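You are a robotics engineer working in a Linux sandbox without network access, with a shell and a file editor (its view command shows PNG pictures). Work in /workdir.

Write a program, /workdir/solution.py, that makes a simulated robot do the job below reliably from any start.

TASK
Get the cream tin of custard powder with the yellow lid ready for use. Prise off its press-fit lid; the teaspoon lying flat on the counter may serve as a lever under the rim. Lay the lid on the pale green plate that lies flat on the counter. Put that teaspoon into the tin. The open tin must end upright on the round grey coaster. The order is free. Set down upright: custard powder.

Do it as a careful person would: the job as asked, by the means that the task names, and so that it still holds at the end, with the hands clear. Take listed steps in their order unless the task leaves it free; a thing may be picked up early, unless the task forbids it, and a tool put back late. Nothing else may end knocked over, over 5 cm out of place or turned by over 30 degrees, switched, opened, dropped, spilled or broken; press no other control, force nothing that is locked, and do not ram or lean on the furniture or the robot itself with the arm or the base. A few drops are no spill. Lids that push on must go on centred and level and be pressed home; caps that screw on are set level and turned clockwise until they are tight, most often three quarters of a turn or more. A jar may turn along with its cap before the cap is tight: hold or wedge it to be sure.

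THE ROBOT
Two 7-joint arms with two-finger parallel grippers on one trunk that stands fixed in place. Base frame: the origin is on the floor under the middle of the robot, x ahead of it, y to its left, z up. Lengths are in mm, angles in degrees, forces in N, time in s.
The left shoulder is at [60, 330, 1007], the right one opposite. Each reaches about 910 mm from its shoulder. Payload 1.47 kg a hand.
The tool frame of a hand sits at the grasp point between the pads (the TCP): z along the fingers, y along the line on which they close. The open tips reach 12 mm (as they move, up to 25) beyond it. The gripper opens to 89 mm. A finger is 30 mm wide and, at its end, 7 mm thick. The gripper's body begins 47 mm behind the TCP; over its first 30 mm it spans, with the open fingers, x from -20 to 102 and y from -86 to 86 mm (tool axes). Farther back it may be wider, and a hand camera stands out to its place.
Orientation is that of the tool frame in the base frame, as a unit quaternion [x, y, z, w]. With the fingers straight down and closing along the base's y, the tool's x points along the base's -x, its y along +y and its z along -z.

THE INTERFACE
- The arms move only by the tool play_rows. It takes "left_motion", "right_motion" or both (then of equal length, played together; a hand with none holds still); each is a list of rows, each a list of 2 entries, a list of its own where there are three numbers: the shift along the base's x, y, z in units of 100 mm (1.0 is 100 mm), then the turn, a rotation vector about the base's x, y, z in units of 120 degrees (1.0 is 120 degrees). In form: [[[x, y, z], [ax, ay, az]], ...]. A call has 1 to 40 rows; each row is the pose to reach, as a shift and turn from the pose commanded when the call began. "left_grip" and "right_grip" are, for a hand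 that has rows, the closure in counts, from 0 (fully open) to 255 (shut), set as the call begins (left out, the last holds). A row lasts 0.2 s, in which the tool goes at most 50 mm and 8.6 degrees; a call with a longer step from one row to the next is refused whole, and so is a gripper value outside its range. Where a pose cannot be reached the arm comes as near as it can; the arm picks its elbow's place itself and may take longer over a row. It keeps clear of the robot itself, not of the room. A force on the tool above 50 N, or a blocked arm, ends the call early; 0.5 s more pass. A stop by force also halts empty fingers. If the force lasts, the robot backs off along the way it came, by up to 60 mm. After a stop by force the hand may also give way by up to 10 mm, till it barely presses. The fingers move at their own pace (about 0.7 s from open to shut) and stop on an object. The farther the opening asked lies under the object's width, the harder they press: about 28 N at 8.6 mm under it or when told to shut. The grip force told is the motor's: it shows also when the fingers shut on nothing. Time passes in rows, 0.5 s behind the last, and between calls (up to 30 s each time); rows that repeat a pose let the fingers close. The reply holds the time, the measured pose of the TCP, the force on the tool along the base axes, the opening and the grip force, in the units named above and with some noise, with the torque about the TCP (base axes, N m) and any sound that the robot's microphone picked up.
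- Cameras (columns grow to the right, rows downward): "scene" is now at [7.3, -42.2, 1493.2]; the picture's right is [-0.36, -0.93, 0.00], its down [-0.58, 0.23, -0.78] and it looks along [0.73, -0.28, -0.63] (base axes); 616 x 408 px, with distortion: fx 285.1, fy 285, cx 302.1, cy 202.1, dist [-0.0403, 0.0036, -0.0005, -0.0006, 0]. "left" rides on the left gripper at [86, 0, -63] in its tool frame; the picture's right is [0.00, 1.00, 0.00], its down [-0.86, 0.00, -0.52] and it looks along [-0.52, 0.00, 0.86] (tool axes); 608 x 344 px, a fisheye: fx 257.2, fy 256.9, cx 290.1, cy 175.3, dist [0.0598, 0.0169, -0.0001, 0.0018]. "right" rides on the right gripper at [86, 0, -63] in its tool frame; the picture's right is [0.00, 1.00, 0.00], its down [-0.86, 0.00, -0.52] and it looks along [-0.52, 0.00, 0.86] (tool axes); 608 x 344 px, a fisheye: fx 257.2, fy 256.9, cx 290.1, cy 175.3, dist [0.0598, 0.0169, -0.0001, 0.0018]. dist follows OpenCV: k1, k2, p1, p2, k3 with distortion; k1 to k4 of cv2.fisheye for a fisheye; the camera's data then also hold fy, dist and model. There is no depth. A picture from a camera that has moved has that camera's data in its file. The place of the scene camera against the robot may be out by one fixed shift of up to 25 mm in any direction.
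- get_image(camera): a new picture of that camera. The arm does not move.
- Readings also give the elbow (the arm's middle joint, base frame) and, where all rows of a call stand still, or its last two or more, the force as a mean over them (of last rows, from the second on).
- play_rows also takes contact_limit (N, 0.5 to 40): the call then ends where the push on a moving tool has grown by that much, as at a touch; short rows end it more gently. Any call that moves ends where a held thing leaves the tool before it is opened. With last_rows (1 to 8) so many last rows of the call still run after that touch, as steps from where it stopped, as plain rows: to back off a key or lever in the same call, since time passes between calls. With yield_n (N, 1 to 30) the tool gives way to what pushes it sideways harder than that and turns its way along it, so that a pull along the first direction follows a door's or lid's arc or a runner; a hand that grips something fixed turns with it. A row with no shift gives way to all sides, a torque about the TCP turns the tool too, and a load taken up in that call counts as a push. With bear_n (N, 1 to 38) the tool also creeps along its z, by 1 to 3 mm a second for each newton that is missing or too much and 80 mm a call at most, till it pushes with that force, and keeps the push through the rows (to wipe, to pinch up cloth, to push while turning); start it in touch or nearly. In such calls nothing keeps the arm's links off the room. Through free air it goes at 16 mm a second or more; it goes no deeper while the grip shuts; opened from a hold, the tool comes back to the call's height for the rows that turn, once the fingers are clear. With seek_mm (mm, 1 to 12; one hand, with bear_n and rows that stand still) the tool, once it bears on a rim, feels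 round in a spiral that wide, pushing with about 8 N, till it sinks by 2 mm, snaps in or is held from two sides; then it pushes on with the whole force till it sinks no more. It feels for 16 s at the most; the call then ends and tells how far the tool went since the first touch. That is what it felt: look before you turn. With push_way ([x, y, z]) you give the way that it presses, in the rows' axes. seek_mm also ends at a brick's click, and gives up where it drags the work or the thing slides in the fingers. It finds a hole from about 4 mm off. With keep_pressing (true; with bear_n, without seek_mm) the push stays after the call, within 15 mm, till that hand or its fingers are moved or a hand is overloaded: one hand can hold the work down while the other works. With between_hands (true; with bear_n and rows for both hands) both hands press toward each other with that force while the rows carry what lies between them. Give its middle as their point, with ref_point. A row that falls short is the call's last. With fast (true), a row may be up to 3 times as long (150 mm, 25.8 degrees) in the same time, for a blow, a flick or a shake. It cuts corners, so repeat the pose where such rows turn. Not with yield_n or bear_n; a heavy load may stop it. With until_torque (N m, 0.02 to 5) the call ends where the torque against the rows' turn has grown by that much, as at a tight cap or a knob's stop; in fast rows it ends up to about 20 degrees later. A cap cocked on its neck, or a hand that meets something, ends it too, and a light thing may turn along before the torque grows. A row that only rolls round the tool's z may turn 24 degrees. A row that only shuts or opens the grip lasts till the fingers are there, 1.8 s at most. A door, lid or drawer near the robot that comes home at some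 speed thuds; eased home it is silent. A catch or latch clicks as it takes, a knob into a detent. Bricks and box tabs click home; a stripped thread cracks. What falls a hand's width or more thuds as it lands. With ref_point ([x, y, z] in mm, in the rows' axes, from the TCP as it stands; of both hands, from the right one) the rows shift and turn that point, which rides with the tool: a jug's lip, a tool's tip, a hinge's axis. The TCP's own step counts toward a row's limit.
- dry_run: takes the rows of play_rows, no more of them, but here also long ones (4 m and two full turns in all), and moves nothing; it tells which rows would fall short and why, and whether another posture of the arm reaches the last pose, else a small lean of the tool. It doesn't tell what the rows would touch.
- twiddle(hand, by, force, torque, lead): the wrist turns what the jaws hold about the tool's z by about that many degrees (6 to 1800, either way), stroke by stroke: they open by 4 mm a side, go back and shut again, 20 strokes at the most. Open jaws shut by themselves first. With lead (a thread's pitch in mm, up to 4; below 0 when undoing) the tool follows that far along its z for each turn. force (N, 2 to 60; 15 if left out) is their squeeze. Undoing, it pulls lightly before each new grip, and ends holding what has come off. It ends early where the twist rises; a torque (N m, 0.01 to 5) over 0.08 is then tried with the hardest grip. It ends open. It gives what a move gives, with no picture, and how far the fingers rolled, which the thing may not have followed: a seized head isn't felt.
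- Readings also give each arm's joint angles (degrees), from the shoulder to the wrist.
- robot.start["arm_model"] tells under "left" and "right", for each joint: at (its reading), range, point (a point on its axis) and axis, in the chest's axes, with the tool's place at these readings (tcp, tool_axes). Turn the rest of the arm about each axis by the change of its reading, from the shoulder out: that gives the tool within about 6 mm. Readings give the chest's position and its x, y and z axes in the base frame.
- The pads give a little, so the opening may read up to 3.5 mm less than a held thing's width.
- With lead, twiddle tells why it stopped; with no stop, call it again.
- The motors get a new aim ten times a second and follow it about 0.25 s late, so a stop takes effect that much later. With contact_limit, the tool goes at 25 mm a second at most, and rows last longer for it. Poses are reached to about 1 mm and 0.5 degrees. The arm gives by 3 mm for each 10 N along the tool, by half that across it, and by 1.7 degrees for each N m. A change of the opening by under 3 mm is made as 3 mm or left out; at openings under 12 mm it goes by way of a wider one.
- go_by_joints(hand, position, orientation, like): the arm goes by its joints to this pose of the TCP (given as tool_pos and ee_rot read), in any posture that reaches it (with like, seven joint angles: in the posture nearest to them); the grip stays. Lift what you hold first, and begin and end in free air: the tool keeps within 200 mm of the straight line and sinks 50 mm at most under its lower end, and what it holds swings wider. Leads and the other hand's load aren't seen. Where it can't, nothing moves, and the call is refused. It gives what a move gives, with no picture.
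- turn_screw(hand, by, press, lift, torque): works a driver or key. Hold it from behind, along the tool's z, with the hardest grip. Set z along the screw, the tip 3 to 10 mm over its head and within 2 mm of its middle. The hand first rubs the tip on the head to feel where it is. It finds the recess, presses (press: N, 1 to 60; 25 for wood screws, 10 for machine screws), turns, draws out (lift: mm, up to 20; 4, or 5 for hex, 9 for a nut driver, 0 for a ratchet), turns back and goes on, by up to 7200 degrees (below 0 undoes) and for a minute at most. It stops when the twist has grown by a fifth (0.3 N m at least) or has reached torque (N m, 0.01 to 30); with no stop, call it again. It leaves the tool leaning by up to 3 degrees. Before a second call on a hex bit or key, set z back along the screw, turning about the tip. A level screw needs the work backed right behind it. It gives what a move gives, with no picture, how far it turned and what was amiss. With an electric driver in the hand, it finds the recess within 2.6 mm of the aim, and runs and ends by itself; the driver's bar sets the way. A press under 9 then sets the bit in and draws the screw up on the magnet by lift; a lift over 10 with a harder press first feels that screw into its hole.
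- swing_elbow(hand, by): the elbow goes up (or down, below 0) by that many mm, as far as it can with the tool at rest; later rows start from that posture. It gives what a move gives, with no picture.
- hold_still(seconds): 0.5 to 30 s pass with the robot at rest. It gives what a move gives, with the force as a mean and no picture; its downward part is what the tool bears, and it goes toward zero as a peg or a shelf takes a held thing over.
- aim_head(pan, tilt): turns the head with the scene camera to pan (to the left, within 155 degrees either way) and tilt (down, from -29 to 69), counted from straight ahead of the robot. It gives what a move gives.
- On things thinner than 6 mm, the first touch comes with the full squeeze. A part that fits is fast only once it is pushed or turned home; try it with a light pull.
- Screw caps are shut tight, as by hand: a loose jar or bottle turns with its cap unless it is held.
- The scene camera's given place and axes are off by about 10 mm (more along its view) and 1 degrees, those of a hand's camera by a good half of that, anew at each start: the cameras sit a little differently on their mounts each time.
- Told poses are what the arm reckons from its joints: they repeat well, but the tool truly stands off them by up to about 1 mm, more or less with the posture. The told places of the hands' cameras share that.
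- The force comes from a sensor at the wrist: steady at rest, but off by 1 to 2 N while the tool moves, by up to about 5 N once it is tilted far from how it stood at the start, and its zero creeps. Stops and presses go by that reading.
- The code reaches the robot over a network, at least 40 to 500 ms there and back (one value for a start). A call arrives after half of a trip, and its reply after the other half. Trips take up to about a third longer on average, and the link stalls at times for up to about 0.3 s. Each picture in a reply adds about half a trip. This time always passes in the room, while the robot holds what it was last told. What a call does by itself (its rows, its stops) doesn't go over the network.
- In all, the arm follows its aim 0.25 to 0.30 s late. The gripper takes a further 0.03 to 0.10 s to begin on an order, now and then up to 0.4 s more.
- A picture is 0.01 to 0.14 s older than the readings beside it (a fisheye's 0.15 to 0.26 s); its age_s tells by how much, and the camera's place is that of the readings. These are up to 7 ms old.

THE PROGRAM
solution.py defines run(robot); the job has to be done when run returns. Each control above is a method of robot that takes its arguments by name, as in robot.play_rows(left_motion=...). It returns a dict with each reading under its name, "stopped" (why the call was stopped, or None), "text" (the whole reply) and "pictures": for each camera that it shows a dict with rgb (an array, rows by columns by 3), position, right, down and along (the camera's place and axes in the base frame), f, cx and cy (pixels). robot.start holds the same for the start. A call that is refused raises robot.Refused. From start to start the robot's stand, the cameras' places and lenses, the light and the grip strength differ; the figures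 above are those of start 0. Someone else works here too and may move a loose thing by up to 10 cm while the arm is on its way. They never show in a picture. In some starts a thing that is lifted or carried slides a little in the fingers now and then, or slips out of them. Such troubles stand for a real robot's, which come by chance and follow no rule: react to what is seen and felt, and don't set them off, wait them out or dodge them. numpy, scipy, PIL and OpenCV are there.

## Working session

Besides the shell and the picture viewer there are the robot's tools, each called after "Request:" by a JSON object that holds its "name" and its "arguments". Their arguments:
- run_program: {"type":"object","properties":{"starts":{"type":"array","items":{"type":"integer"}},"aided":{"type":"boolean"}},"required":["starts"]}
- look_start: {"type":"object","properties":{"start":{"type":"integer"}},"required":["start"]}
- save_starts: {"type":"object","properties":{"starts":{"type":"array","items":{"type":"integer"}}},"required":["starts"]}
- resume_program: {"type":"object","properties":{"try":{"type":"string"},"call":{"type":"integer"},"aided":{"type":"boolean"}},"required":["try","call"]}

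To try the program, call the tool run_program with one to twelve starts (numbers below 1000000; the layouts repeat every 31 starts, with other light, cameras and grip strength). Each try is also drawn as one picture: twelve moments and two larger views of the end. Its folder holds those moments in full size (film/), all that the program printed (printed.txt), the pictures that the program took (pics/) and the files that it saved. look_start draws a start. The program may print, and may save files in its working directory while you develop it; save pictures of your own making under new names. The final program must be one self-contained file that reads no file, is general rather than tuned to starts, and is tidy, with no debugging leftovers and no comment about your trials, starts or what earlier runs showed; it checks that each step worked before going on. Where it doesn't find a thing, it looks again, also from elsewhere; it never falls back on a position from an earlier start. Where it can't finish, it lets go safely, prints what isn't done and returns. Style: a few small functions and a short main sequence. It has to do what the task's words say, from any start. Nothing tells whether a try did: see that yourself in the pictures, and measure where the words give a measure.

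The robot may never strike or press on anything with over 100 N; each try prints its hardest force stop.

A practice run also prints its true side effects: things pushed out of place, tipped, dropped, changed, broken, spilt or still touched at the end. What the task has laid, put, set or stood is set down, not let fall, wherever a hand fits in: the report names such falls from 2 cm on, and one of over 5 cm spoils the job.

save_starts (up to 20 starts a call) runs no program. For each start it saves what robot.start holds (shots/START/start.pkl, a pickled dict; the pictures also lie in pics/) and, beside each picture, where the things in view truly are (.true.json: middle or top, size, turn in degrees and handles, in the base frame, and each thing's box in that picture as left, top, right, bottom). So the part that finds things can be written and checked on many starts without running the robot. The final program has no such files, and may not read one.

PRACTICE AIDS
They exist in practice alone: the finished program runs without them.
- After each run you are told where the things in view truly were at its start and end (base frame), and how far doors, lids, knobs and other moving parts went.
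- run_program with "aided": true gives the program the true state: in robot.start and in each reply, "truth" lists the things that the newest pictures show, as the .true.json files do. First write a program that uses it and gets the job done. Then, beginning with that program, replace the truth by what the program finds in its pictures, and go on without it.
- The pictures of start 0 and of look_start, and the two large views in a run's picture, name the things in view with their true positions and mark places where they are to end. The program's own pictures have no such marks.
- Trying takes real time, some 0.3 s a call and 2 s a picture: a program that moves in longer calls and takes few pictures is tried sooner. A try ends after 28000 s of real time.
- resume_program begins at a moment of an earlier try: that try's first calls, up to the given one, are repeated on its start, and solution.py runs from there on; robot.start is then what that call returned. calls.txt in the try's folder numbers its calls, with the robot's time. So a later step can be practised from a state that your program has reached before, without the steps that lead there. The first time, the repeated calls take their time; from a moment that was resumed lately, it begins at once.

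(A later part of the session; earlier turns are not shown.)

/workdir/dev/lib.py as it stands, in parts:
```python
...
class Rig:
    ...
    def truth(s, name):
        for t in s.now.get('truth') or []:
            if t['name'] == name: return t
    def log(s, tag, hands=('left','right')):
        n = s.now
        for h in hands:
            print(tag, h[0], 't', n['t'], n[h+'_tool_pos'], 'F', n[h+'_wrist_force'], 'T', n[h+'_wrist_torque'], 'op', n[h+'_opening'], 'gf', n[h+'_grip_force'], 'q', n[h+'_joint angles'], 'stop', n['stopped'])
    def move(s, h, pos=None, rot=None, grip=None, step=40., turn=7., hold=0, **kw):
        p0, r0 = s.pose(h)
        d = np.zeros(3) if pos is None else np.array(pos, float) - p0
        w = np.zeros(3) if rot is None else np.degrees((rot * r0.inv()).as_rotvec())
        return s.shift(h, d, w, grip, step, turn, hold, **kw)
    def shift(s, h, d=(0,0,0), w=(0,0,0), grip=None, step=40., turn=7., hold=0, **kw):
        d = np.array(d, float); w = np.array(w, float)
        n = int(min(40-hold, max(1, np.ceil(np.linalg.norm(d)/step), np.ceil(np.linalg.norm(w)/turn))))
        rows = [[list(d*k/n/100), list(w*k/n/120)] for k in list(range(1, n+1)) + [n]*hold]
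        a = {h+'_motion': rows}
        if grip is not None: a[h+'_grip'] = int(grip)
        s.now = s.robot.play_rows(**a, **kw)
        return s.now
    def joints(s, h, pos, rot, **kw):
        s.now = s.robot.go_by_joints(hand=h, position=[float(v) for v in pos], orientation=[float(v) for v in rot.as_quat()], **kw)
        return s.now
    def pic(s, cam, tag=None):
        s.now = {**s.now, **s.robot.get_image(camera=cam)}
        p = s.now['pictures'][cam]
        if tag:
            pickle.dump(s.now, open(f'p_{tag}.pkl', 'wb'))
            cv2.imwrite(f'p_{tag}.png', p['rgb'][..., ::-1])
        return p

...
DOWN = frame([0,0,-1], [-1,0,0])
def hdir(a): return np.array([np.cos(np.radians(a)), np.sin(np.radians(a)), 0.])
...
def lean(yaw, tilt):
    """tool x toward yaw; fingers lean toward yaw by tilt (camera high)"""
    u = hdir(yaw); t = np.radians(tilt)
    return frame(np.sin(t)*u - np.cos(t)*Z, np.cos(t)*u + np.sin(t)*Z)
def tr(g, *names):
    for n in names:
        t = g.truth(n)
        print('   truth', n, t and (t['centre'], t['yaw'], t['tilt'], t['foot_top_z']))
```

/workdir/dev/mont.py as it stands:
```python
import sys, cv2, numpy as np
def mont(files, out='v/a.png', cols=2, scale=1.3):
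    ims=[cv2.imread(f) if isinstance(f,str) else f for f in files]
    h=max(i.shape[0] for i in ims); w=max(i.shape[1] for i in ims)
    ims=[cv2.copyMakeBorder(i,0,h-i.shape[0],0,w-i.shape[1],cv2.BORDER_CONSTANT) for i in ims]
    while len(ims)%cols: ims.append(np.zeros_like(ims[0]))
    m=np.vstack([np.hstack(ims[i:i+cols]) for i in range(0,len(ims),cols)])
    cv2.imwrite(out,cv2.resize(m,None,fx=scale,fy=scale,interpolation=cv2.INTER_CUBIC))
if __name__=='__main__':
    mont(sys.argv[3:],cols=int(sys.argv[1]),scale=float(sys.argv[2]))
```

View /workdir/v/a.png

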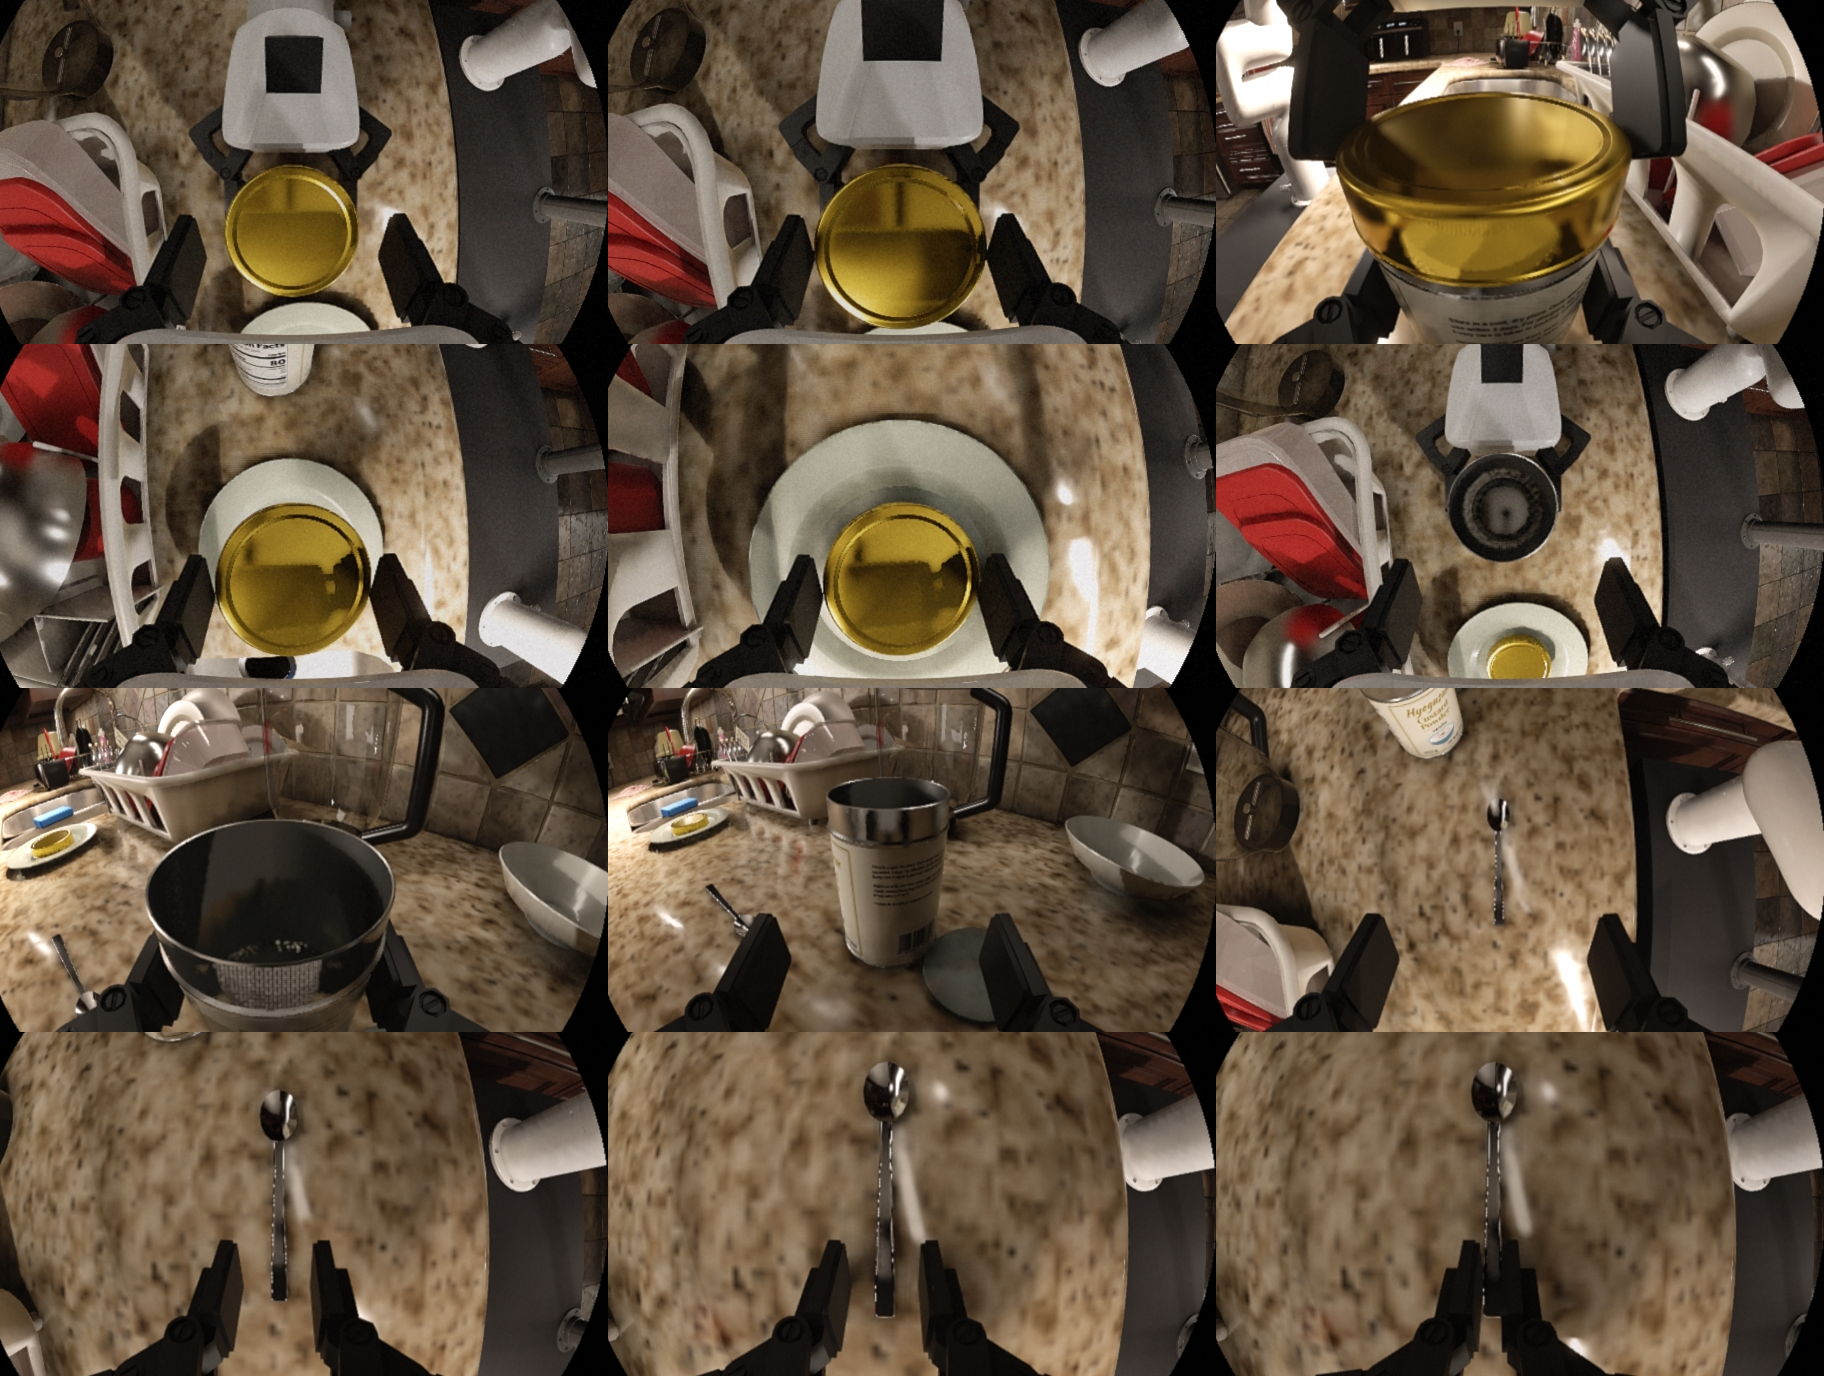

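```bash
cd /workdir; sed -n 50,80p runs/006_start0/calls.txt | tr '\n' ';'; cat > dev/e4.py <<'EOF'
def run(robot):
    g = Rig(robot)
    co = np.array([530, -400, 918.])
    g.log('s', ['right']); g.pic('right', 'a0'); tr(g, 'custard powder tin')
    for i in range(3):
        g.shift('right', [0,0,5], hold=3); g.log('lift', ['right']); g.pic('right', 'a1%d' % i); tr(g, 'custard powder tin')
    for i in range(5):
        g.shift('right', [5,-30,0], [0,0,-5], step=20, hold=2); g.log('go', ['right']); g.pic('right', 'a2%d' % i); tr(g, 'custard powder tin')
EOF
cat dev/lib.py dev/e4.py > solution.py
```

```text
50 53.5 s play_rows;51 53.7 s get_image;52 55.5 s play_rows;53 55.9 s get_image;54 57.5 s play_rows;55 57.7 s get_image;56 59.7 s play_rows;57 60.0 s get_image;58 62.3 s play_rows;59 63.8 s play_rows;60 68.0 s play_rows;61 68.2 s get_image;62 68.5 s get_image;63 69.8 s play_rows;64 71.6 s play_rows;65 72.9 s play_rows;66 73.1 s get_image;67 74.6 s play_rows;68 74.8 s get_image;69 75.2 s get_image;70 80.1 s go_by_joints;71 80.3 s get_image;72 82.1 s play_rows;73 82.3 s get_image;74 85.7 s play_rows;75 85.8 s get_image;76 86.1 s get_image;77 88.4 s play_rows;78 88.6 s get_image;79 90.4 s play_rows;80 90.6 s get_image;
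```

Request:
{"name": "resume_program", "arguments": {"try": "006_start0", "call": 58, "aided": true}}

```text
start 0: the program ran to its end; ended at 77 s after 17 calls; force stops 0; side effects: cocoa tin is still touched; picture: runs/007_start0/film.png
truly, at the start (base frame, mm): custard powder tin middle [500.0, -100.0, 978.0], turned -90.0 degrees; lid middle [500.0, -100.0, 1035.0], turned -90.0 degrees; side plate middle [500.0, 100.0, 924.0], turned -90.0 degrees; slate coaster middle [530.0, -400.0, 918.0], turned -90.0 degrees; teaspoon middle [450.0, -240.0, 918.0], turned -90.0 degrees; dessert spoon middle [648.0, 166.0, 1008.0], turned 92.0 degrees; dessert spoon middle [663.0, 166.0, 1008.0], turned 93.0 degrees; dessert spoon middle [677.0, 166.0, 1008.0], turned 93.0 degrees; small steel bowl middle [722.0, 42.0, 1039.0], turned -67.0 degrees; dessert spoon middle [691.0, 166.0, 1008.0], turned 94.0 degrees; red beaker middle [686.0, 49.0, 968.0], turned -92.0 degrees; red box lid middle [705.0, -60.0, 991.0], turned -90.0 degrees; long red box lid middle [710.0, -84.0, 1005.0], turned -90.0 degrees
truly, at the end (base frame, mm): custard powder tin middle [527.0, -252.0, 987.0], turned -114.0 degrees; lid middle [499.0, 96.0, 929.0], turned -92.0 degrees; side plate middle [500.0, 100.0, 924.0], turned -90.0 degrees; slate coaster middle [530.0, -400.0, 918.0], turned -90.0 degrees; teaspoon middle [450.0, -240.0, 918.0], turned -90.0 degrees; frosted food box middle [710.0, -128.0, 1005.0], turned -90.0 degrees; blender jug middle [756.0, -332.0, 1030.0], turned -98.0 degrees; blender beater middle [760.0, -305.0, 951.0], turned to 0.0 degrees (shut 0.0, open 360.0); long red box lid middle [710.0, -84.0, 1005.0], turned -90.0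 degrees; red box lid middle [705.0, -60.0, 991.0], turned -90.0 degrees; dessert spoon middle [648.0, 166.0, 1008.0], turned 92.0 degrees; blender lid middle [760.0, -305.0, 1159.0], turned -98.0 degrees; dessert spoon middle [663.0, 166.0, 1008.0], turned 93.0 degrees; dessert spoon middle [677.0, 166.0, 1008.0], turned 93.0 degrees; dessert spoon middle [691.0, 166.0, 1008.0], turned 94.0 degrees; white dish rack middle [750.0, 0.0, 978.0], turned -90.0 degrees
truly, parts that move: blender beater turns from 0 (shut) to 360 (open) degrees: 0 at the start, 0 to 0 on the way, 0 at the end
s r t 62.3 [499.4, -105.9, 984.6] F [0.2, -0.4, 1.5] T [-0.28, 0.08, -0.01] op 77.2 gf 28.0 q [-8.4, 12.5, 5.9, 132.5, 91.4, 87.7, -145.2] stop None
   truth custard powder tin ([500.0, -100.0, 978.0], -90.0, 0, [915.0, 1041.0])
lift r t 64.2 [499.5, -106.0, 989.9] F [-0.5, 0.0, 4.0] T [-0.41, -0.02, -0.06] op 76.9 gf 27.6 q [-8.5, 11.8, 6.0, 132.6, 91.5, 87.8, -144.5] stop None
   truth custard powder tin ([500.0, -101.0, 978.0], -89.0, 0, [915.0, 1041.0])
lift r t 66.0 [499.5, -106.2, 993.8] F [0.0, 0.0, -1.0] T [-0.24, 0.01, 0.0] op 76.9 gf 27.4 q [-8.5, 11.2, 6.0, 132.6, 91.4, 87.8, -143.9] stop None
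   truth custard powder tin ([500.0, -101.0, 982.0], -89.0, 0, [919.0, 1045.0])
lift r t 67.8 [499.4, -106.4, 999.4] F [-0.2, 0.0, -1.1] T [-0.23, 0.02, -0.03] op 76.9 gf 27.4 q [-8.5, 10.4, 6.0, 132.7, 91.5, 87.8, -143.2] stop None
   truth custard powder tin ([500.0, -101.0, 988.0], -89.0, 0, [924.0, 1051.0])
go r t 69.7 [504.2, -136.1, 999.4] F [0.1, 0.0, -1.0] T [-0.23, 0.04, 0.02] op 76.9 gf 27.9 q [-10.6, 8.2, 4.1, 135.4, 92.6, 87.6, -143.8] stop None
   truth custard powder tin ([505.0, -131.0, 987.0], -94.0, 0, [924.0, 1051.0])
go r t 71.5 [509.4, -166.1, 999.2] F [-0.4, 0.0, -1.0] T [-0.22, 0.06, -0.06] op 76.9 gf 26.7 q [-12.5, 6.2, 2.1, 137.9, 93.8, 87.1, -144.3] stop None
   truth custard powder tin ([511.0, -161.0, 987.0], -99.0, 0, [924.0, 1051.0])
go r t 73.4 [515.0, -196.0, 999.5] F [0.0, 0.0, -1.0] T [-0.24, 0.07, 0.01] op 76.9 gf 27.2 q [-14.4, 4.9, 0.2, 139.5, 94.7, 86.7, -144.6] stop None
   truth custard powder tin ([517.0, -191.0, 988.0], -104.0, 0, [924.0, 1051.0])
go r t 75.2 [519.3, -226.0, 999.7] F [-0.2, 0.2, -1.4] T [-0.18, 0.07, -0.03] op 76.9 gf 27.3 q [-16.2, 3.4, -1.6, 141.3, 95.9, 85.9, -145.0] stop None
   truth custard powder tin ([521.0, -221.0, 987.0], -109.0, 0, [924.0, 1051.0])
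go r t 77.0 [524.4, -255.9, 999.8] F [-0.2, 0.2, -1.2] T [-0.18, 0.09, -0.03] op 76.9 gf 26.8 q [-17.9, 2.7, -3.4, 142.5, 97.6, 85.4, -145.5] stop None
   truth custard powder tin ([527.0, -251.0, 987.0], -114.0, 0, [924.0, 1051.0])
```

```bash
cd /workdir; cat > dev/e5.py <<'EOF'
def run(robot):
    g = Rig(robot)
    for tilt, back in ((35, 52), (35, 40), (20, 50), (10, 50), (0, 50)):
        RS = lean(270, tilt)
        g.move('right', [450, -200, 1040], RS, grip=160, hold=2); g.pic('right')
        t = g.truth('teaspoon'); sp = np.array(t['centre']); yaw = t['yaw']
        RS = lean(yaw, tilt)
        off = 25*np.sin(np.radians(tilt)) - 15*np.cos(np.radians(tilt)) if tilt else 0
        gp = np.array([sp[0], sp[1], 915]) - (back + off)*hdir(yaw)
        print('==', tilt, back)
        g.move('right', gp + [0,0,42], RS, hold=2)
        g.shift('right', [0,0,-25], step=2, contact_limit=3); g.log('touch', ['right'])
        g.shift('right', grip=255, hold=4); g.log('grip', ['right']); g.pic('right', 's3_%d_%d' % (tilt, back)); tr(g, 'teaspoon')
        for i in range(3):
            g.shift('right', [0,0,7], step=3, hold=2); g.log('lift', ['right']); g.pic('right'); tr(g, 'teaspoon')
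        g.shift('right', [0,0,-25], step=2, contact_limit=3); g.log('touch', ['right'])
        g.shift('right', grip=160, hold=3)
EOF
sed -i "s/, 'q', n\[h+'_joint angles'\], 'stop', n\['stopped'\])/, 'q', [round(v) for v in n[h+'_joint angles']], (n['stopped'] or '')[29:60], n.get('heard', ''))/" dev/lib.py
cat dev/lib.py dev/e5.py > solution.py
```

```text
(no output)
```

Request:
{"name": "resume_program", "arguments": {"try": "006_start0", "call": 70, "aided": true}}

```text
start 0: the program ran to its end; ended at 180 s after 70 calls; force stops 0; side effects: coaster was pushed out of place; teaspoon is still touched; picture: runs/008_start0/film.png
truly, at the start (base frame, mm): custard powder tin middle [500.0, -100.0, 978.0], turned -90.0 degrees; lid middle [500.0, -100.0, 1035.0], turned -90.0 degrees; side plate middle [500.0, 100.0, 924.0], turned -90.0 degrees; slate coaster middle [530.0, -400.0, 918.0], turned -90.0 degrees; teaspoon middle [450.0, -240.0, 918.0], turned -90.0 degrees; dessert spoon middle [648.0, 166.0, 1008.0], turned 92.0 degrees; dessert spoon middle [663.0, 166.0, 1008.0], turned 93.0 degrees; dessert spoon middle [677.0, 166.0, 1008.0], turned 93.0 degrees; small steel bowl middle [722.0, 42.0, 1039.0], turned -67.0 degrees; dessert spoon middle [691.0, 166.0, 1008.0], turned 94.0 degrees; red beaker middle [686.0, 49.0, 968.0], turned -92.0 degrees; red box lid middle [705.0, -60.0, 991.0], turned -90.0 degrees; long red box lid middle [710.0, -84.0, 1005.0], turned -90.0 degrees
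truly, at the end (base frame, mm): custard powder tin middle [531.0, -399.0, 978.0], turned -141.0 degrees; lid middle [499.0, 96.0, 929.0], turned -92.0 degrees; side plate middle [500.0, 100.0, 924.0], turned -90.0 degrees; slate coaster middle [534.0, -483.0, 918.0], turned -88.0 degrees; teaspoon middle [460.0, -239.0, 918.0], turned -93.0 degrees; frosted food box middle [710.0, -128.0, 1005.0], turned -90.0 degrees; dessert spoon middle [648.0, 166.0, 1008.0], turned 92.0 degrees; long red box lid middle [710.0, -84.0, 1005.0], turned -90.0 degrees; red box lid middle [705.0, -60.0, 991.0], turned -90.0 degrees; dessert spoon middle [663.0, 166.0, 1008.0], turned 93.0 degrees; dessert spoon middle [677.0, 166.0, 1008.0], turned 93.0 degrees; dessert spoon middle [691.0, 166.0, 1008.0], turned 94.0 degrees; blender beater middle [760.0, -305.0, 951.0], turned to 0.0 degrees (shut 0.0, open 360.0); red beaker middle [686.0, 49.0, 968.0], turned -92.0 degrees; tea towel middle [260.0, -154.0, 667.0], its own corners [[247.0, 34.0, 495.0], [253.0, -323.0, 489.0], [277.0, -339.0, 543.0], [273.0, 19.0, 536.0]], 6% lying open; blender jug middle [756.0, -332.0, 1030.0], turned -98.0 degrees
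truly, parts that move: blender beater turns from 0 (shut) to 360 (open) degrees: 0 at the start, 0 to 0 on the way, 0 at the end
938.0], -90.0, 0, [935.0, 941.0])
touch r t 137.6 [449.9, -195.3, 943.8] F [0.2, -0.1, -0.2] T [-0.01, 0.02, -0.03] op 10.4 gf 27.7 q [-73, -70, 74, 121, 46, 86, 73] ): the force on the tool change 
== 10 50
touch r t 146.0 [450.4, -200.5, 942.1] F [0.1, 0.2, 0.5] T [-0.03, 0.02, -0.01] op 33.1 gf 0.1 q [-73, -64, 73, 124, 50, 85, 69] ): the force on the tool change 
grip r t 147.9 [450.5, -200.5, 942.5] F [0.7, 0.1, 1.4] T [0.02, 0.0, -0.01] op 10.4 gf 27.3 q [-73, -64, 73, 124, 50, 85, 69]  
   truth teaspoon ([450.0, -240.0, 918.0], -90.0, 0, [915.0, 921.0])
lift r t 149.9 [450.0, -200.5, 948.6] F [0.3, 0.3, -0.6] T [-0.03, 0.05, -0.03] op 10.4 gf 27.5 q [-73, -64, 72, 124, 49, 86, 69]  
   truth teaspoon ([450.0, -241.0, 924.0], -90.0, 0, [921.0, 927.0])
lift r t 152.0 [450.2, -200.7, 956.0] F [0.0, -0.1, -0.6] T [0.04, -0.02, -0.01] op 10.4 gf 27.9 q [-73, -63, 71, 123, 48, 86, 70]  
   truth teaspoon ([450.0, -241.0, 932.0], -90.0, 0, [929.0, 935.0])
lift r t 154.0 [450.0, -200.0, 962.7] F [0.4, 0.0, -0.5] T [0.02, 0.06, -0.02] op 10.4 gf 27.8 q [-73, -63, 71, 122, 48, 87, 70]  
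   truth teaspoon ([450.0, -240.0, 938.0], -90.0, 0, [935.0, 941.0])
touch r t 157.6 [450.4, -200.0, 942.4] F [0.3, 0.0, 0.5] T [0.01, 0.04, -0.02] op 10.4 gf 28.1 q [-73, -63, 73, 124, 50, 85, 70] ): the force on the tool change 
== 0 50
touch r t 166.2 [450.8, -189.9, 939.9] F [0.1, -0.5, 0.5] T [0.04, 0.03, -0.01] op 33.1 gf 0.0 q [-73, -58, 72, 126, 54, 84, 67] ): the force on the tool change 
grip r t 168.3 [450.8, -189.9, 940.2] F [0.7, 0.1, 1.3] T [-0.03, 0.04, -0.01] op 10.8 gf 28.2 q [-73, -58, 72, 126, 54, 84, 67]  
   truth teaspoon ([451.0, -240.0, 918.0], -90.0, 0, [915.0, 921.0])
lift r t 170.3 [450.1, -190.0, 946.6] F [-0.1, 0.0, -0.2] T [0.02, -0.03, -0.01] op 10.8 gf 27.8 q [-73, -58, 71, 126, 53, 85, 68]  
   truth teaspoon ([450.0, -240.0, 924.0], -90.0, 0, [921.0, 927.0])
lift r t 172.3 [450.1, -190.2, 953.4] F [-0.1, -0.3, -0.4] T [0.05, -0.02, -0.02] op 10.8 gf 28.3 q [-73, -57, 70, 125, 53, 86, 68]  
   truth teaspoon ([450.0, -241.0, 931.0], -90.0, 0, [928.0, 934.0])
lift r t 174.2 [450.0, -190.4, 960.4] F [0.3, -0.2, 0.0] T [0.02, 0.03, -0.01] op 0.0 gf 21.1 q [-73, -57, 70, 124, 52, 86, 68] : the held thing left the tool; 
   truth teaspoon ([451.0, -239.0, 918.0], -90.0, 0, [915.0, 921.0])
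touch r t 177.5 [450.4, -190.3, 942.5] F [0.2, -0.3, 0.7] T [0.03, 0.03, -0.01] op 0.0 gf 22.4 q [-73, -57, 72, 126, 53, 84, 68] ): the force on the tool change
```

```bash
cd /workdir; d=$(ls -d runs/* | tail -1); sed -e 's/ q \[[^]]*\]//; s/T \[[^]]*\]//' $d/printed.txt | head -24
```

```text
== 35 52
touch r t 86.1 [450.5, -185.5, 943.9] F [0.0, -0.5, -0.3]  op 32.8 gf 0.1 : the force on the tool changed 
grip r t 88.0 [450.5, -185.3, 944.3] F [0.0, 0.2, 0.5]  op 10.4 gf 28.6  
   truth teaspoon ([450.0, -240.0, 918.0], -90.0, 0, [915.0, 921.0])
lift r t 90.0 [449.9, -185.6, 950.9] F [0.2, -0.4, -0.9]  op 10.4 gf 28.2  
   truth teaspoon ([450.0, -240.0, 925.0], -90.0, 0, [922.0, 928.0])
lift r t 92.1 [449.7, -185.5, 958.3] F [0.6, -0.4, -1.2]  op 10.4 gf 27.7  
   truth teaspoon ([450.0, -240.0, 932.0], -90.0, 0, [929.0, 935.0])
lift r t 94.1 [449.9, -185.5, 964.9] F [0.4, -0.5, -1.2]  op 10.4 gf 28.0  
   truth teaspoon ([450.0, -240.0, 939.0], -90.0, 0, [935.0, 942.0])
touch r t 97.7 [450.3, -185.5, 944.4] F [0.4, -0.7, 0.2]  op 10.4 gf 27.8 ): the force on the tool change 
== 35 40
touch r t 105.6 [450.2, -198.7, 944.0] F [0.4, -0.7, -0.2]  op 33.1 gf 0.1 : the force on the tool changed 
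grip r t 107.8 [450.2, -198.6, 944.3] F [0.0, -0.4, 0.3]  op 10.1 gf 28.5  
   truth teaspoon ([450.0, -240.0, 918.0], -90.0, 0, [915.0, 921.0])
lift r t 109.8 [449.9, -198.6, 951.2] F [0.4, -0.2, -0.8]  op 10.1 gf 27.8  
   truth teaspoon ([450.0, -240.0, 925.0], -90.0, 0, [922.0, 928.0])
lift r t 111.9 [449.9, -198.2, 957.7] F [0.3, -0.4, -1.4]  op 10.1 gf 28.4  
   truth teaspoon ([450.0, -239.0, 931.0], -90.0, 0, [928.0, 934.0])
lift r t 114.0 [449.6, -198.3, 965.0] F [0.2, -0.4, -1.0]  op 10.1 gf 27.7  
   truth teaspoon ([450.0, -240.0, 939.0], -90.0, 0, [936.0, 942.0])
touch r t 117.6 [449.8, -198.6, 944.2] F [0.5, -0.5, 0.2]  op 10.1 gf 27.9 ): the force on the tool change 
== 20 50
touch r t 125.7 [449.9, -194.7, 943.6] F [0.1, -0.4, 0.4]  op 32.8 gf 0.3 : the force on the tool changed 
```

```bash
cd /workdir; cat > dev/e6.py <<'EOF'
NAMES = dict(tin='custard powder tin', lid='lid', plate='side plate', co='slate coaster', sp='teaspoon')
def run(robot):
    g = Rig(robot); K = {}
    def see(cam=None, tag=None):
        if cam: g.pic(cam, tag)
        for k, n in NAMES.items():
            t = g.truth(n)
            if t:
                c = np.array(t['centre'])
                if k in K and np.linalg.norm(c[:2]-K[k][:2]) > 8 and k not in carried: print('MOVED', k, K[k], c, t['yaw'], 'seen at', tag, g.now['t'])
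                K[k] = c; K[k+'_t'] = t
    def st(k): t = K[k+'_t']; return t['centre'], t['yaw'], t['tilt'], t['foot_top_z']
    carried = set()
    see()
    g.move('left', [380, 200, 1180], DOWN)
    for i, (p, r) in enumerate((([400,-300,1130], lean(180,0)), ([400,-300,1100], lean(200,25)), ([430,-250,1100], lean(270,35)), ([430,-220,1130], lean(270,0)))):
        g.move('right', p, r, hold=2); see('right', 'cr%d' % i)
    g.move('right', [400,-330,1130], lean(190,0))
    for i, (p, r) in enumerate((([400,100,1150], lean(180,0)), ([400,100,1120], lean(200,25)), ([430,130,1150], lean(270,0)), ([430,50,1130], lean(270,35)))):
        g.move('left', p, r, hold=2); see('left', 'cl%d' % i)
    see('scene', 'sc0')
    A = 70; R = lean(A, 90)
    g.joints('right', K['tin'] - 130*hdir(A) + [0,0,130], R, like=[-8, 5, 6, 140, 92, 85, -140]); g.log('pre', ['right']); see('right', 't0')
    for i in range(3):
        tin = K['tin'].copy()
        g.move('right', tin - 80*hdir(A) + [0,0,7], R, hold=2); see('right', 't1%d' % i)
        if np.linalg.norm(K['tin']-tin) < 3: break
    g.move('right', tin - 5*hdir(A) + [0,0,7], R, hold=2, step=20)
    g.shift('right', grip=255, hold=4); g.log('grip', ['right']); see('right', 't2'); tin = K['tin'].copy()
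    RL = lean(A+180, 30)
    at = np.array([tin[0], tin[1], 1045])
    g.move('left', at + [0,0,70] + 30*hdir(A), RL)
    g.move('left', at + [0,0,30], RL, hold=2); g.log('b', ['left']); see('left', 'l1')
    g.move('left', at, RL, hold=2, step=10, contact_limit=5); g.log('b', ['left']); see('left', 'l2')
    g.shift('left', grip=255, hold=4); g.log('grip', ['left'])
    carried.add('lid')
    F = []
    for i in range(25):
        n = g.shift('left', [0,0,2], hold=1); F.append((n['left_wrist_force'][2], n['left_opening']))
        if 'pop' in n['text'] or n['stopped']: break
    print('PULL', F, n['stopped'], n.get('heard')); see('right', 'r3'); print(st('lid'), st('tin'))
    g.shift('left', [0,0,30], step=8, hold=2); g.log('up', ['left']); see('left', 'l4'); print(st('lid'))
    for i in range(3):
        plate = K['plate'].copy()
        g.move('left', [plate[0], plate[1], 1080], RL, hold=2, step=25); g.log('pl', ['left']); see('left', 'l5')
        g.move('left', [plate[0], plate[1], 975], RL, hold=2, step=25); g.log('pl', ['left']); see('left', 'l6'); print(st('lid'))
        if np.linalg.norm(K['plate']-plate) < 3: break
    g.shift('left', [0,0,-45], step=3, contact_limit=3); g.log('down', ['left']); see('left'); print(st('lid'))
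    g.shift('left', grip=0, hold=3)
    g.shift('left', [0,0,150], hold=2); see('left', 'l9'); print(st('lid'))
    carried.add('tin'); f0 = g.now['right_wrist_force'][2]
    g.shift('right', [0,0,25], step=5, hold=3); g.log('lift %.1f' % f0, ['right']); see('right', 'r5'); print(st('tin'))
    see('scene', 'sc1')
    B = 35; co = K['co'].copy()
    g.move('right', np.array([co[0], co[1], 1010]) - 5*hdir(B), lean(B, 90), step=20, hold=2); g.log('co', ['right']); see('scene', 'sc2'); see('right', 'r7'); print(st('tin'))
    co = K['co'].copy()
    g.move('right', np.array([co[0], co[1], 1010]) - 5*hdir(B), lean(B, 90), step=20, hold=2)
    g.shift('right', [0,0,-30], step=3, contact_limit=4); g.log('down', ['right'])
    g.shift('right', grip=0, hold=3)
    g.shift('right', -90*hdir(B), hold=2); see('right', 'r8'); print(st('tin'))
    g.shift('right', [0,0,120], hold=2); see('right', 'r9'); see('scene', 'sc3')
    for k in range(3):
        carried.discard('sp')
        RS = lean(270, 35)
        g.joints('right', [K['sp'][0], K['sp'][1]+50, 1090], RS, like=[50, -20, -35, 110, -10, 90, -70]); g.log('sp', ['right']); see('right', 's0_%d' % k)
        for i in range(3):
            sp = K['sp'].copy(); yaw = K['sp_t']['yaw']; RS = lean(yaw, 35)
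            gp = np.array([sp[0], sp[1], 915]) - 54*hdir(yaw)
            g.move('right', gp + [0,0,50], RS, grip=160, hold=2); see('right', 's1_%d' % k)
            if np.linalg.norm(K['sp']-sp) < 3: break
        g.shift('right', [0,0,-30], step=2, contact_limit=3); g.log('touch', ['right'])
        g.shift('right', grip=255, hold=4); carried.add('sp')
        g.shift('right', [0,0,50], step=10, hold=2); g.log('lift', ['right']); see('right', 's4_%d' % k); print(st('sp'))
        if g.now['right_opening'] < 5: g.shift('right', [0,0,100], grip=0); continue
        tin = K['tin']; C = 10; lean_ = 15
        RI = lean(C+180, -(90-35-lean_))
        g.shift('right', [0,0,110], step=20); g.log('up', ['right'])
        g.move('right', np.array([tin[0]-30, tin[1]+40, 1200]), RI, step=20, turn=5, hold=2); g.log('over', ['right']); see('right', 's5_%d' % k); print(st('sp'))
        if g.now['right_opening'] < 5: g.shift('right', grip=0); continue
        g.move('right', np.array([tin[0], tin[1], 1200]) + 12*hdir(C), RI, hold=2); see('right', 's6'); see('scene', 'sc4')
        g.shift('right', [0,0,-115], step=20, hold=2); see('right', 's7'); print(st('sp'))
        g.shift('right', [0,0,-45], step=3, contact_limit=2); g.log('in', ['right']); see('right', 's8'); print(st('sp'))
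        g.shift('right', grip=190, hold=3); see('right', 's9'); print(st('sp'), st('tin'))
        g.shift('right', np.array([0,0,70]) - 30*hdir(C), step=15)
        g.move('right', np.array([tin[0]-30, tin[1], 1130]), lean(180, 10), grip=0, hold=2); see('right', 's10'); see('scene', 'sc5'); print(st('sp'), st('tin'))
        break
    print('.'*3000)
EOF
cat dev/lib.py dev/e6.py > solution.py
```

```text
(no output)
```

Request:
{"name": "run_program", "arguments": {"starts": [1,2], "aided": true}}

```text
start 1: the program ran to its end; ended at 111 s after 90 calls; force stops 0; side effects: none; picture: runs/009_start1/film.png
truly, at the start (base frame, mm): custard powder tin middle [550.0, -100.0, 978.0], turned -90.0 degrees; lid middle [550.0, -100.0, 1035.0], turned -90.0 degrees; side plate middle [550.0, 100.0, 924.0], turned -90.0 degrees; slate coaster middle [580.0, -400.0, 918.0], turned -90.0 degrees; teaspoon middle [500.0, -240.0, 918.0], turned -90.0 degrees; dessert spoon middle [698.0, 166.0, 1008.0], turned 92.0 degrees; dessert spoon middle [713.0, 166.0, 1008.0], turned 93.0 degrees; dessert spoon middle [727.0, 166.0, 1008.0], turned 93.0 degrees; small steel bowl middle [772.0, 42.0, 1039.0], turned -67.0 degrees; dessert spoon middle [741.0, 166.0, 1008.0], turned 94.0 degrees; red beaker middle [736.0, 49.0, 968.0], turned -92.0 degrees; red box lid middle [755.0, -60.0, 991.0], turned -90.0 degrees; long red box lid middle [760.0, -84.0, 1005.0], turned -90.0 degrees; frosted food box middle [760.0, -128.0, 1005.0], turned -90.0 degrees; cream plate middle [839.0, 52.0, 1036.0], turned -90.0 degrees; white dish rack middle [800.0, 0.0, 978.0], turned -90.0 degrees
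truly, at the end (base frame, mm): custard powder tin middle [586.0, -399.0, 984.0], turned -126.0 degrees; lid middle [550.0, 100.0, 929.0], turned -90.0 degrees; side plate middle [550.0, 100.0, 924.0], turned -90.0 degrees; slate coaster middle [580.0, -400.0, 918.0], turned -90.0 degrees; teaspoon middle [603.0, -396.0, 993.0], turned -172.0 degrees; dessert spoon middle [713.0, 166.0, 1008.0], turned 93.0 degrees; dessert spoon middle [727.0, 166.0, 1008.0], turned 93.0 degrees; dessert spoon middle [741.0, 166.0, 1008.0], turned 94.0 degrees; red beaker middle [736.0, 49.0, 968.0], turned -92.0 degrees; small steel bowl middle [772.0, 42.0, 1039.0], turned -67.0 degrees; blender lid middle [810.0, -305.0, 1159.0], turned -98.0 degrees; red box lid middle [755.0, -60.0, 991.0], turned -90.0 degrees; long red box lid middle [760.0, -84.0, 1005.0], turned -90.0 degrees; white dish rack middle [800.0, 0.0, 978.0], turned -90.0 degrees; blender jug middle [806.0, -332.0, 1030.0], turned -98.0 degrees; cream plate middle [839.0, 52.0, 1036.0], turned -90.0 degrees
truly, parts that move: blender beater turns from 0 (shut) to 360 (open) degrees: 0 at the start, 0 to 0 on the way, 0 at the end
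................................................................................................................................................................................................................................................................................................................................................................................................................................................................................................................................................................................................................................................................................................................................................................................................................................................................................................................................................................................................................................................................................................................................................................................................................................................................................................................................................................................................................................................................................................................................................................................................................................................................................................................................................................................................................................................................................................................................................................................................................................................................................................................................................................................................................................................................................................................................................................................................................................................................................................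...................................................................................................

start 2: the program ran to its end; ended at 130 s after 89 calls; force stops 0; side effects: none; picture: runs/009_start2/film.png
truly, at the start (base frame, mm): custard powder tin middle [500.0, -50.0, 978.0], turned -90.0 degrees; lid middle [500.0, -50.0, 1035.0], turned -90.0 degrees; side plate middle [500.0, 150.0, 924.0], turned -90.0 degrees; slate coaster middle [530.0, -350.0, 918.0], turned -90.0 degrees; teaspoon middle [450.0, -190.0, 918.0], turned -90.0 degrees; blender lid middle [760.0, -255.0, 1159.0], turned -98.0 degrees; dessert spoon middle [648.0, 216.0, 1008.0], turned 92.0 degrees
truly, at the end (base frame, mm): custard powder tin middle [536.0, -349.0, 984.0], turned -126.0 degrees; lid middle [500.0, 150.0, 929.0], turned -90.0 degrees; side plate middle [500.0, 150.0, 924.0], turned -90.0 degrees; slate coaster middle [530.0, -350.0, 918.0], turned -90.0 degrees; teaspoon middle [553.0, -346.0, 992.0], turned -173.0 degrees; dessert spoon middle [648.0, 216.0, 1008.0], turned 92.0 degrees; dessert spoon middle [663.0, 216.0, 1008.0], turned 93.0 degrees; dessert spoon middle [677.0, 216.0, 1008.0], turned 93.0 degrees; dessert spoon middle [691.0, 216.0, 1008.0], turned 94.0 degrees; red beaker middle [686.0, 99.0, 968.0], turned -92.0 degrees; small steel bowl middle [722.0, 92.0, 1039.0], turned -67.0 degrees; blender lid middle [760.0, -255.0, 1159.0], turned -98.0 degrees; red box lid middle [705.0, -10.0, 991.0], turned -90.0 degrees; long red box lid middle [710.0, -34.0, 1005.0], turned -90.0 degrees; white dish rack middle [750.0, 50.0, 978.0], turned -90.0 degrees; blender jug middle [756.0, -282.0, 1030.0], turned -98.0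 degrees
truly, parts that move: blender beater turns from 0 (shut) to 360 (open) degrees: 0 at the start, 0 to 0 on the way, 0 at the end
.....................................................................................................................................................................................................................................................................................................................................................................................................................................................................................................................................................................................................................................................................................................................................................................................................................................................................................................................................................................................................................................................................................................................................................................................................................................................................................................................................................................................................................................................................................................................................................................................................................................................................................................................................................................................................................................................................................................................................................................................................................................................................................................................................................................................................................................................................................................................................................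..............................................................................................................................................................................................................................................
```

```bash
cd /workdir; for s in 1 2; do grep -v '^\.\.\.' runs/009_start$s/printed.txt | sed -e 's/T \[[^]]*\]//; s/: the force on the tool chang.*/ TOUCH/; s/\.0\b//g'; done; cd runs/009_start1; python3 -c "
import sys; sys.path.insert(0,'/workdir/dev')
from mont import mont
mont(['p_%s.png'%n for n in 's5_0 s6 s7 s8 s9 s10'.split()],'/workdir/v/a.png',3,0.9)"
```

```text
pre r t 25.1 [505.5, -222.2, 1108.1] F [0, -0.4, -0.2]  op 88.8 gf 0.1 q [-15, -9, -4, 137, 90, 88, -128]  
grip r t 30.7 [548.3, -104.6, 984.7] F [-0.4, -0.5, 0.2]  op 77.2 gf 27.5 q [-4, 11, 6, 134, 107, 77, -147]  
b l t 35.4 [550.6, -100.2, 1074.3] F [0.4, -0.3, -0.1]  op 88.8 gf 0 q [25, 31, 9, 64, 25, 79, -80]  
b l t 37.7 [550.8, -100, 1045.2] F [0.3, -0.3, -0.1]  op 88.8 gf 0 q [25, 30, 9, 70, 26, 75, -82]  
grip l t 39.6 [550.8, -99.9, 1045.9] F [-0.1, -0.2, 2.2]  op 85.6 gf 28 q [25, 31, 9, 69, 25, 76, -82]  
PULL [(-1.5, 85.6), (-5.2, 85.6), (-7.9, 85.6), (-9.6, 85.6), (-11.7, 85.6), (-0.1, 85.6)] None pop
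([551, -101, 1046], -90, 4, [1034, 1059]) ([550, -100, 978], -90, 0, [915, 1041])
up l t 47.7 [550.8, -99.7, 1086.9] F [0.3, -0.3, -0.3]  op 85.6 gf 28.4 q [25, 32, 10, 60, 24, 82, -79]  
([551, -100, 1076], -90, 4, [1063, 1088])
pl l t 50.5 [550.2, 100.1, 1080] F [0.4, -0.2, -0.2]  op 85.6 gf 28.2 q [8, 13, 5, 86, 29, 85, -101]  
pl l t 52.6 [549.5, 100.2, 975] F [0.2, -0.2, -0.2]  op 85.6 gf 27.8 q [8, 15, 6, 100, 30, 71, -107]  
([549, 100, 964], -90, 3, [952, 977])
down l t 56.1 [550.6, 100.2, 939.8] F [0.2, -0.4, 0.5]  op 85.6 gf 27.3 q [8, 17, 6, 103, 31, 66, -110]  TOUCH
([550, 100, 929], -90, 0, [920, 938])
([550, 100, 929], -90, 0, [920, 938])
lift -1.1 r t 61.9 [547.9, -105, 1009.7] F [0, -0.5, -2.9]  op 77.2 gf 27.5 q [-4, 7, 6, 134, 106, 76, -144]  
([550, -100, 1003], -90, 0, [940, 1066])
co r t 66 [576.2, -403.1, 1009.7] F [0, -0.3, -2.5]  op 77.2 gf 27.2 q [-21, 4, -11, 139, 109, 77, -144]  
([581, -400, 1003], -125, 0, [940, 1066])
down r t 69.8 [576.6, -402, 990.5] F [0.3, -0.2, -1.1]  op 77.2 gf 27.8 q [-21, 6, -11, 139, 110, 78, -147]  TOUCH
([581, -400, 984], -126, 0, [921, 1047])
sp r t 79.6 [499.6, -190.2, 1089.7] F [0, 0.2, 0.4]  op 88.8 gf 0 q [-89, -66, 70, 89, 30, 101, 74]  
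MOVED sp [ 500. -240.  918.] [ 465. -200.  918.] -90 seen at s1_0 81.5
touch r t 86.4 [466.1, -146, 943.9] F [0, 0.4, 0.6]  op 32.7 gf 0.1 q [-77, -77, 80, 106, 40, 92, 82] ) TOUCH
lift r t 90.4 [465.5, -145.9, 994.1] F [0.2, 0.5, -0.2]  op 10.5 gf 28.3 q [-78, -73, 76, 101, 35, 96, 81]  
([465, -200, 968], -91, 0, [965, 971])
up r t 92.3 [465.5, -145.5, 1104.2] F [0.2, 0.5, -0.2]  op 10.5 gf 27.8 q [-84, -65, 69, 85, 28, 107, 79]  
over r t 97.7 [551.5, -360.3, 1199.2] F [0, 0.1, -0.5]  op 10.5 gf 27.8 q [-94, -53, 47, 113, 72, 84, 123]  
([562, -359, 1141], -173, 75, [1075, 1207])
([603, -397, 1027], -173, 75, [961, 1093])
in r t 104.6 [592.5, -397.6, 1056.8] F [-0.4, -0.2, -0.1]  op 10.5 gf 27.6 q [-100, -53, 66, 125, 84, 69, 110] ) TOUCH
([603, -396, 999], -173, 75, [932, 1065])
([603, -397, 993], -173, 74, [928, 1059]) ([587, -399, 984], -126, 1, [921, 1048])
([603, -396, 993], -172, 75, [927, 1059]) ([586, -399, 984], -126, 0, [921, 1047])
pre r t 30.3 [456.3, -172.1, 1107.6] F [0.3, 0.5, -0.4]  op 88.8 gf 0.1 q [-8, -22, -3, 149, 94, 82, -128]  
grip r t 37.3 [498.3, -54.4, 984.8] F [0.5, 0.5, -0.1]  op 77.2 gf 27.9 q [3, 4, 7, 143, 116, 74, -151]  
b l t 40.6 [500, -50.3, 1075] F [0.9, -1.6, 0.1]  op 88.8 gf 0.1 q [32, 14, -3, 87, 31, 76, -87]  
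b l t 43.5 [500.2, -50.6, 1044.6] F [1, -1.9, 0.1]  op 88.8 gf 0 q [32, 14, -2, 91, 32, 71, -90]  
grip l t 45.8 [500.1, -50.4, 1045.1] F [1.1, -1.4, 0]  op 85.6 gf 27.6 q [32, 15, -2, 91, 32, 72, -90]  
PULL [(-3.5, 85.6), (-6, 85.6), (-8.5, 85.6), (-10.7, 85.6), (-12.5, 85.6), (-13.6, 85.6), (0.2, 85.6)] None pop
([499, -50, 1049], -90, 1, [1039, 1058]) ([500, -51, 978], -90, 0, [915, 1041])
up l t 56.7 [500.4, -50.3, 1088.6] F [1, -1.6, 0]  op 85.6 gf 28.1 q [31, 15, -2, 84, 31, 78, -86]  
([500, -50, 1079], -90, 1, [1069, 1089])
pl l t 60 [499.1, 150.2, 1080.1] F [1, -1.4, -0.1]  op 85.6 gf 27.8 q [18, 1, -10, 100, 30, 86, -106]  
pl l t 62.6 [500.6, 150.6, 975] F [0.9, -1.7, -0.2]  op 85.6 gf 27.6 q [18, 4, -9, 113, 32, 72, -114]  
([501, 151, 965], -90, 1, [956, 975])
down l t 66.6 [500.4, 149.7, 939.3] F [0.9, -1.3, 0.3]  op 85.6 gf 28 q [18, 7, -9, 116, 33, 67, -117]  TOUCH
([500, 150, 930], -90, 1, [920, 939])
([500, 150, 929], -90, 0, [920, 938])
lift -1.6 r t 73.5 [498, -55.2, 1010.2] F [0.6, 0.6, -3.2]  op 77.2 gf 28.1 q [3, 0, 7, 143, 115, 72, -147]  
([500, -51, 1003], -90, 0, [940, 1066])
co r t 78.5 [526.3, -352.4, 1009.7] F [-0.2, 0.9, -3.4]  op 77.2 gf 27.7 q [-16, -9, -12, 152, 111, 73, -147]  
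([530, -350, 1003], -125, 0, [940, 1066])
down r t 83.3 [526, -353, 990.9] F [-0.3, 1, -1]  op 77.2 gf 28.1 q [-16, -5, -13, 152, 112, 75, -151]  TOUCH
([530, -350, 984], -125, 0, [921, 1047])
sp r t 94.9 [450.3, -140.4, 1090.1] F [-0.7, -0.3, -0.2]  op 88.8 gf 0 q [-82, -70, 67, 90, 31, 108, 77]  
touch r t 100.9 [450, -135.2, 943.9] F [-0.7, -0.5, 0.1]  op 32.9 gf 0.6 q [-75, -81, 77, 106, 42, 96, 82] ) TOUCH
lift r t 105.3 [449.8, -136.1, 994] F [-0.6, -0.2, -1]  op 10.3 gf 27.5 q [-76, -77, 73, 102, 38, 99, 80]  
([450, -191, 968], -90, 0, [965, 971])
up r t 107.8 [449.5, -135.2, 1104.3] F [-0.6, -0.3, -0.6]  op 10.3 gf 27.6 q [-82, -68, 67, 86, 30, 109, 78]  
over r t 113.4 [499.9, -310.4, 1200.1] F [-0.7, 0.7, -1]  op 10.3 gf 27.7 q [-88, -64, 39, 120, 72, 91, 126]  
([511, -308, 1140], -170, 75, [1074, 1206])
([553, -345, 1025], -171, 76, [959, 1091])
in r t 121.9 [542.3, -347.8, 1057.5] F [-0.6, 0.6, -1.1]  op 10.3 gf 27.8 q [-89, -65, 56, 135, 86, 76, 114] ) TOUCH
([554, -346, 997], -171, 76, [931, 1064])
([553, -346, 992], -173, 75, [926, 1058]) ([536, -349, 984], -126, 0, [921, 1047])
([553, -346, 992], -173, 76, [926, 1058]) ([536, -349, 984], -126, 0, [921, 1047])
```

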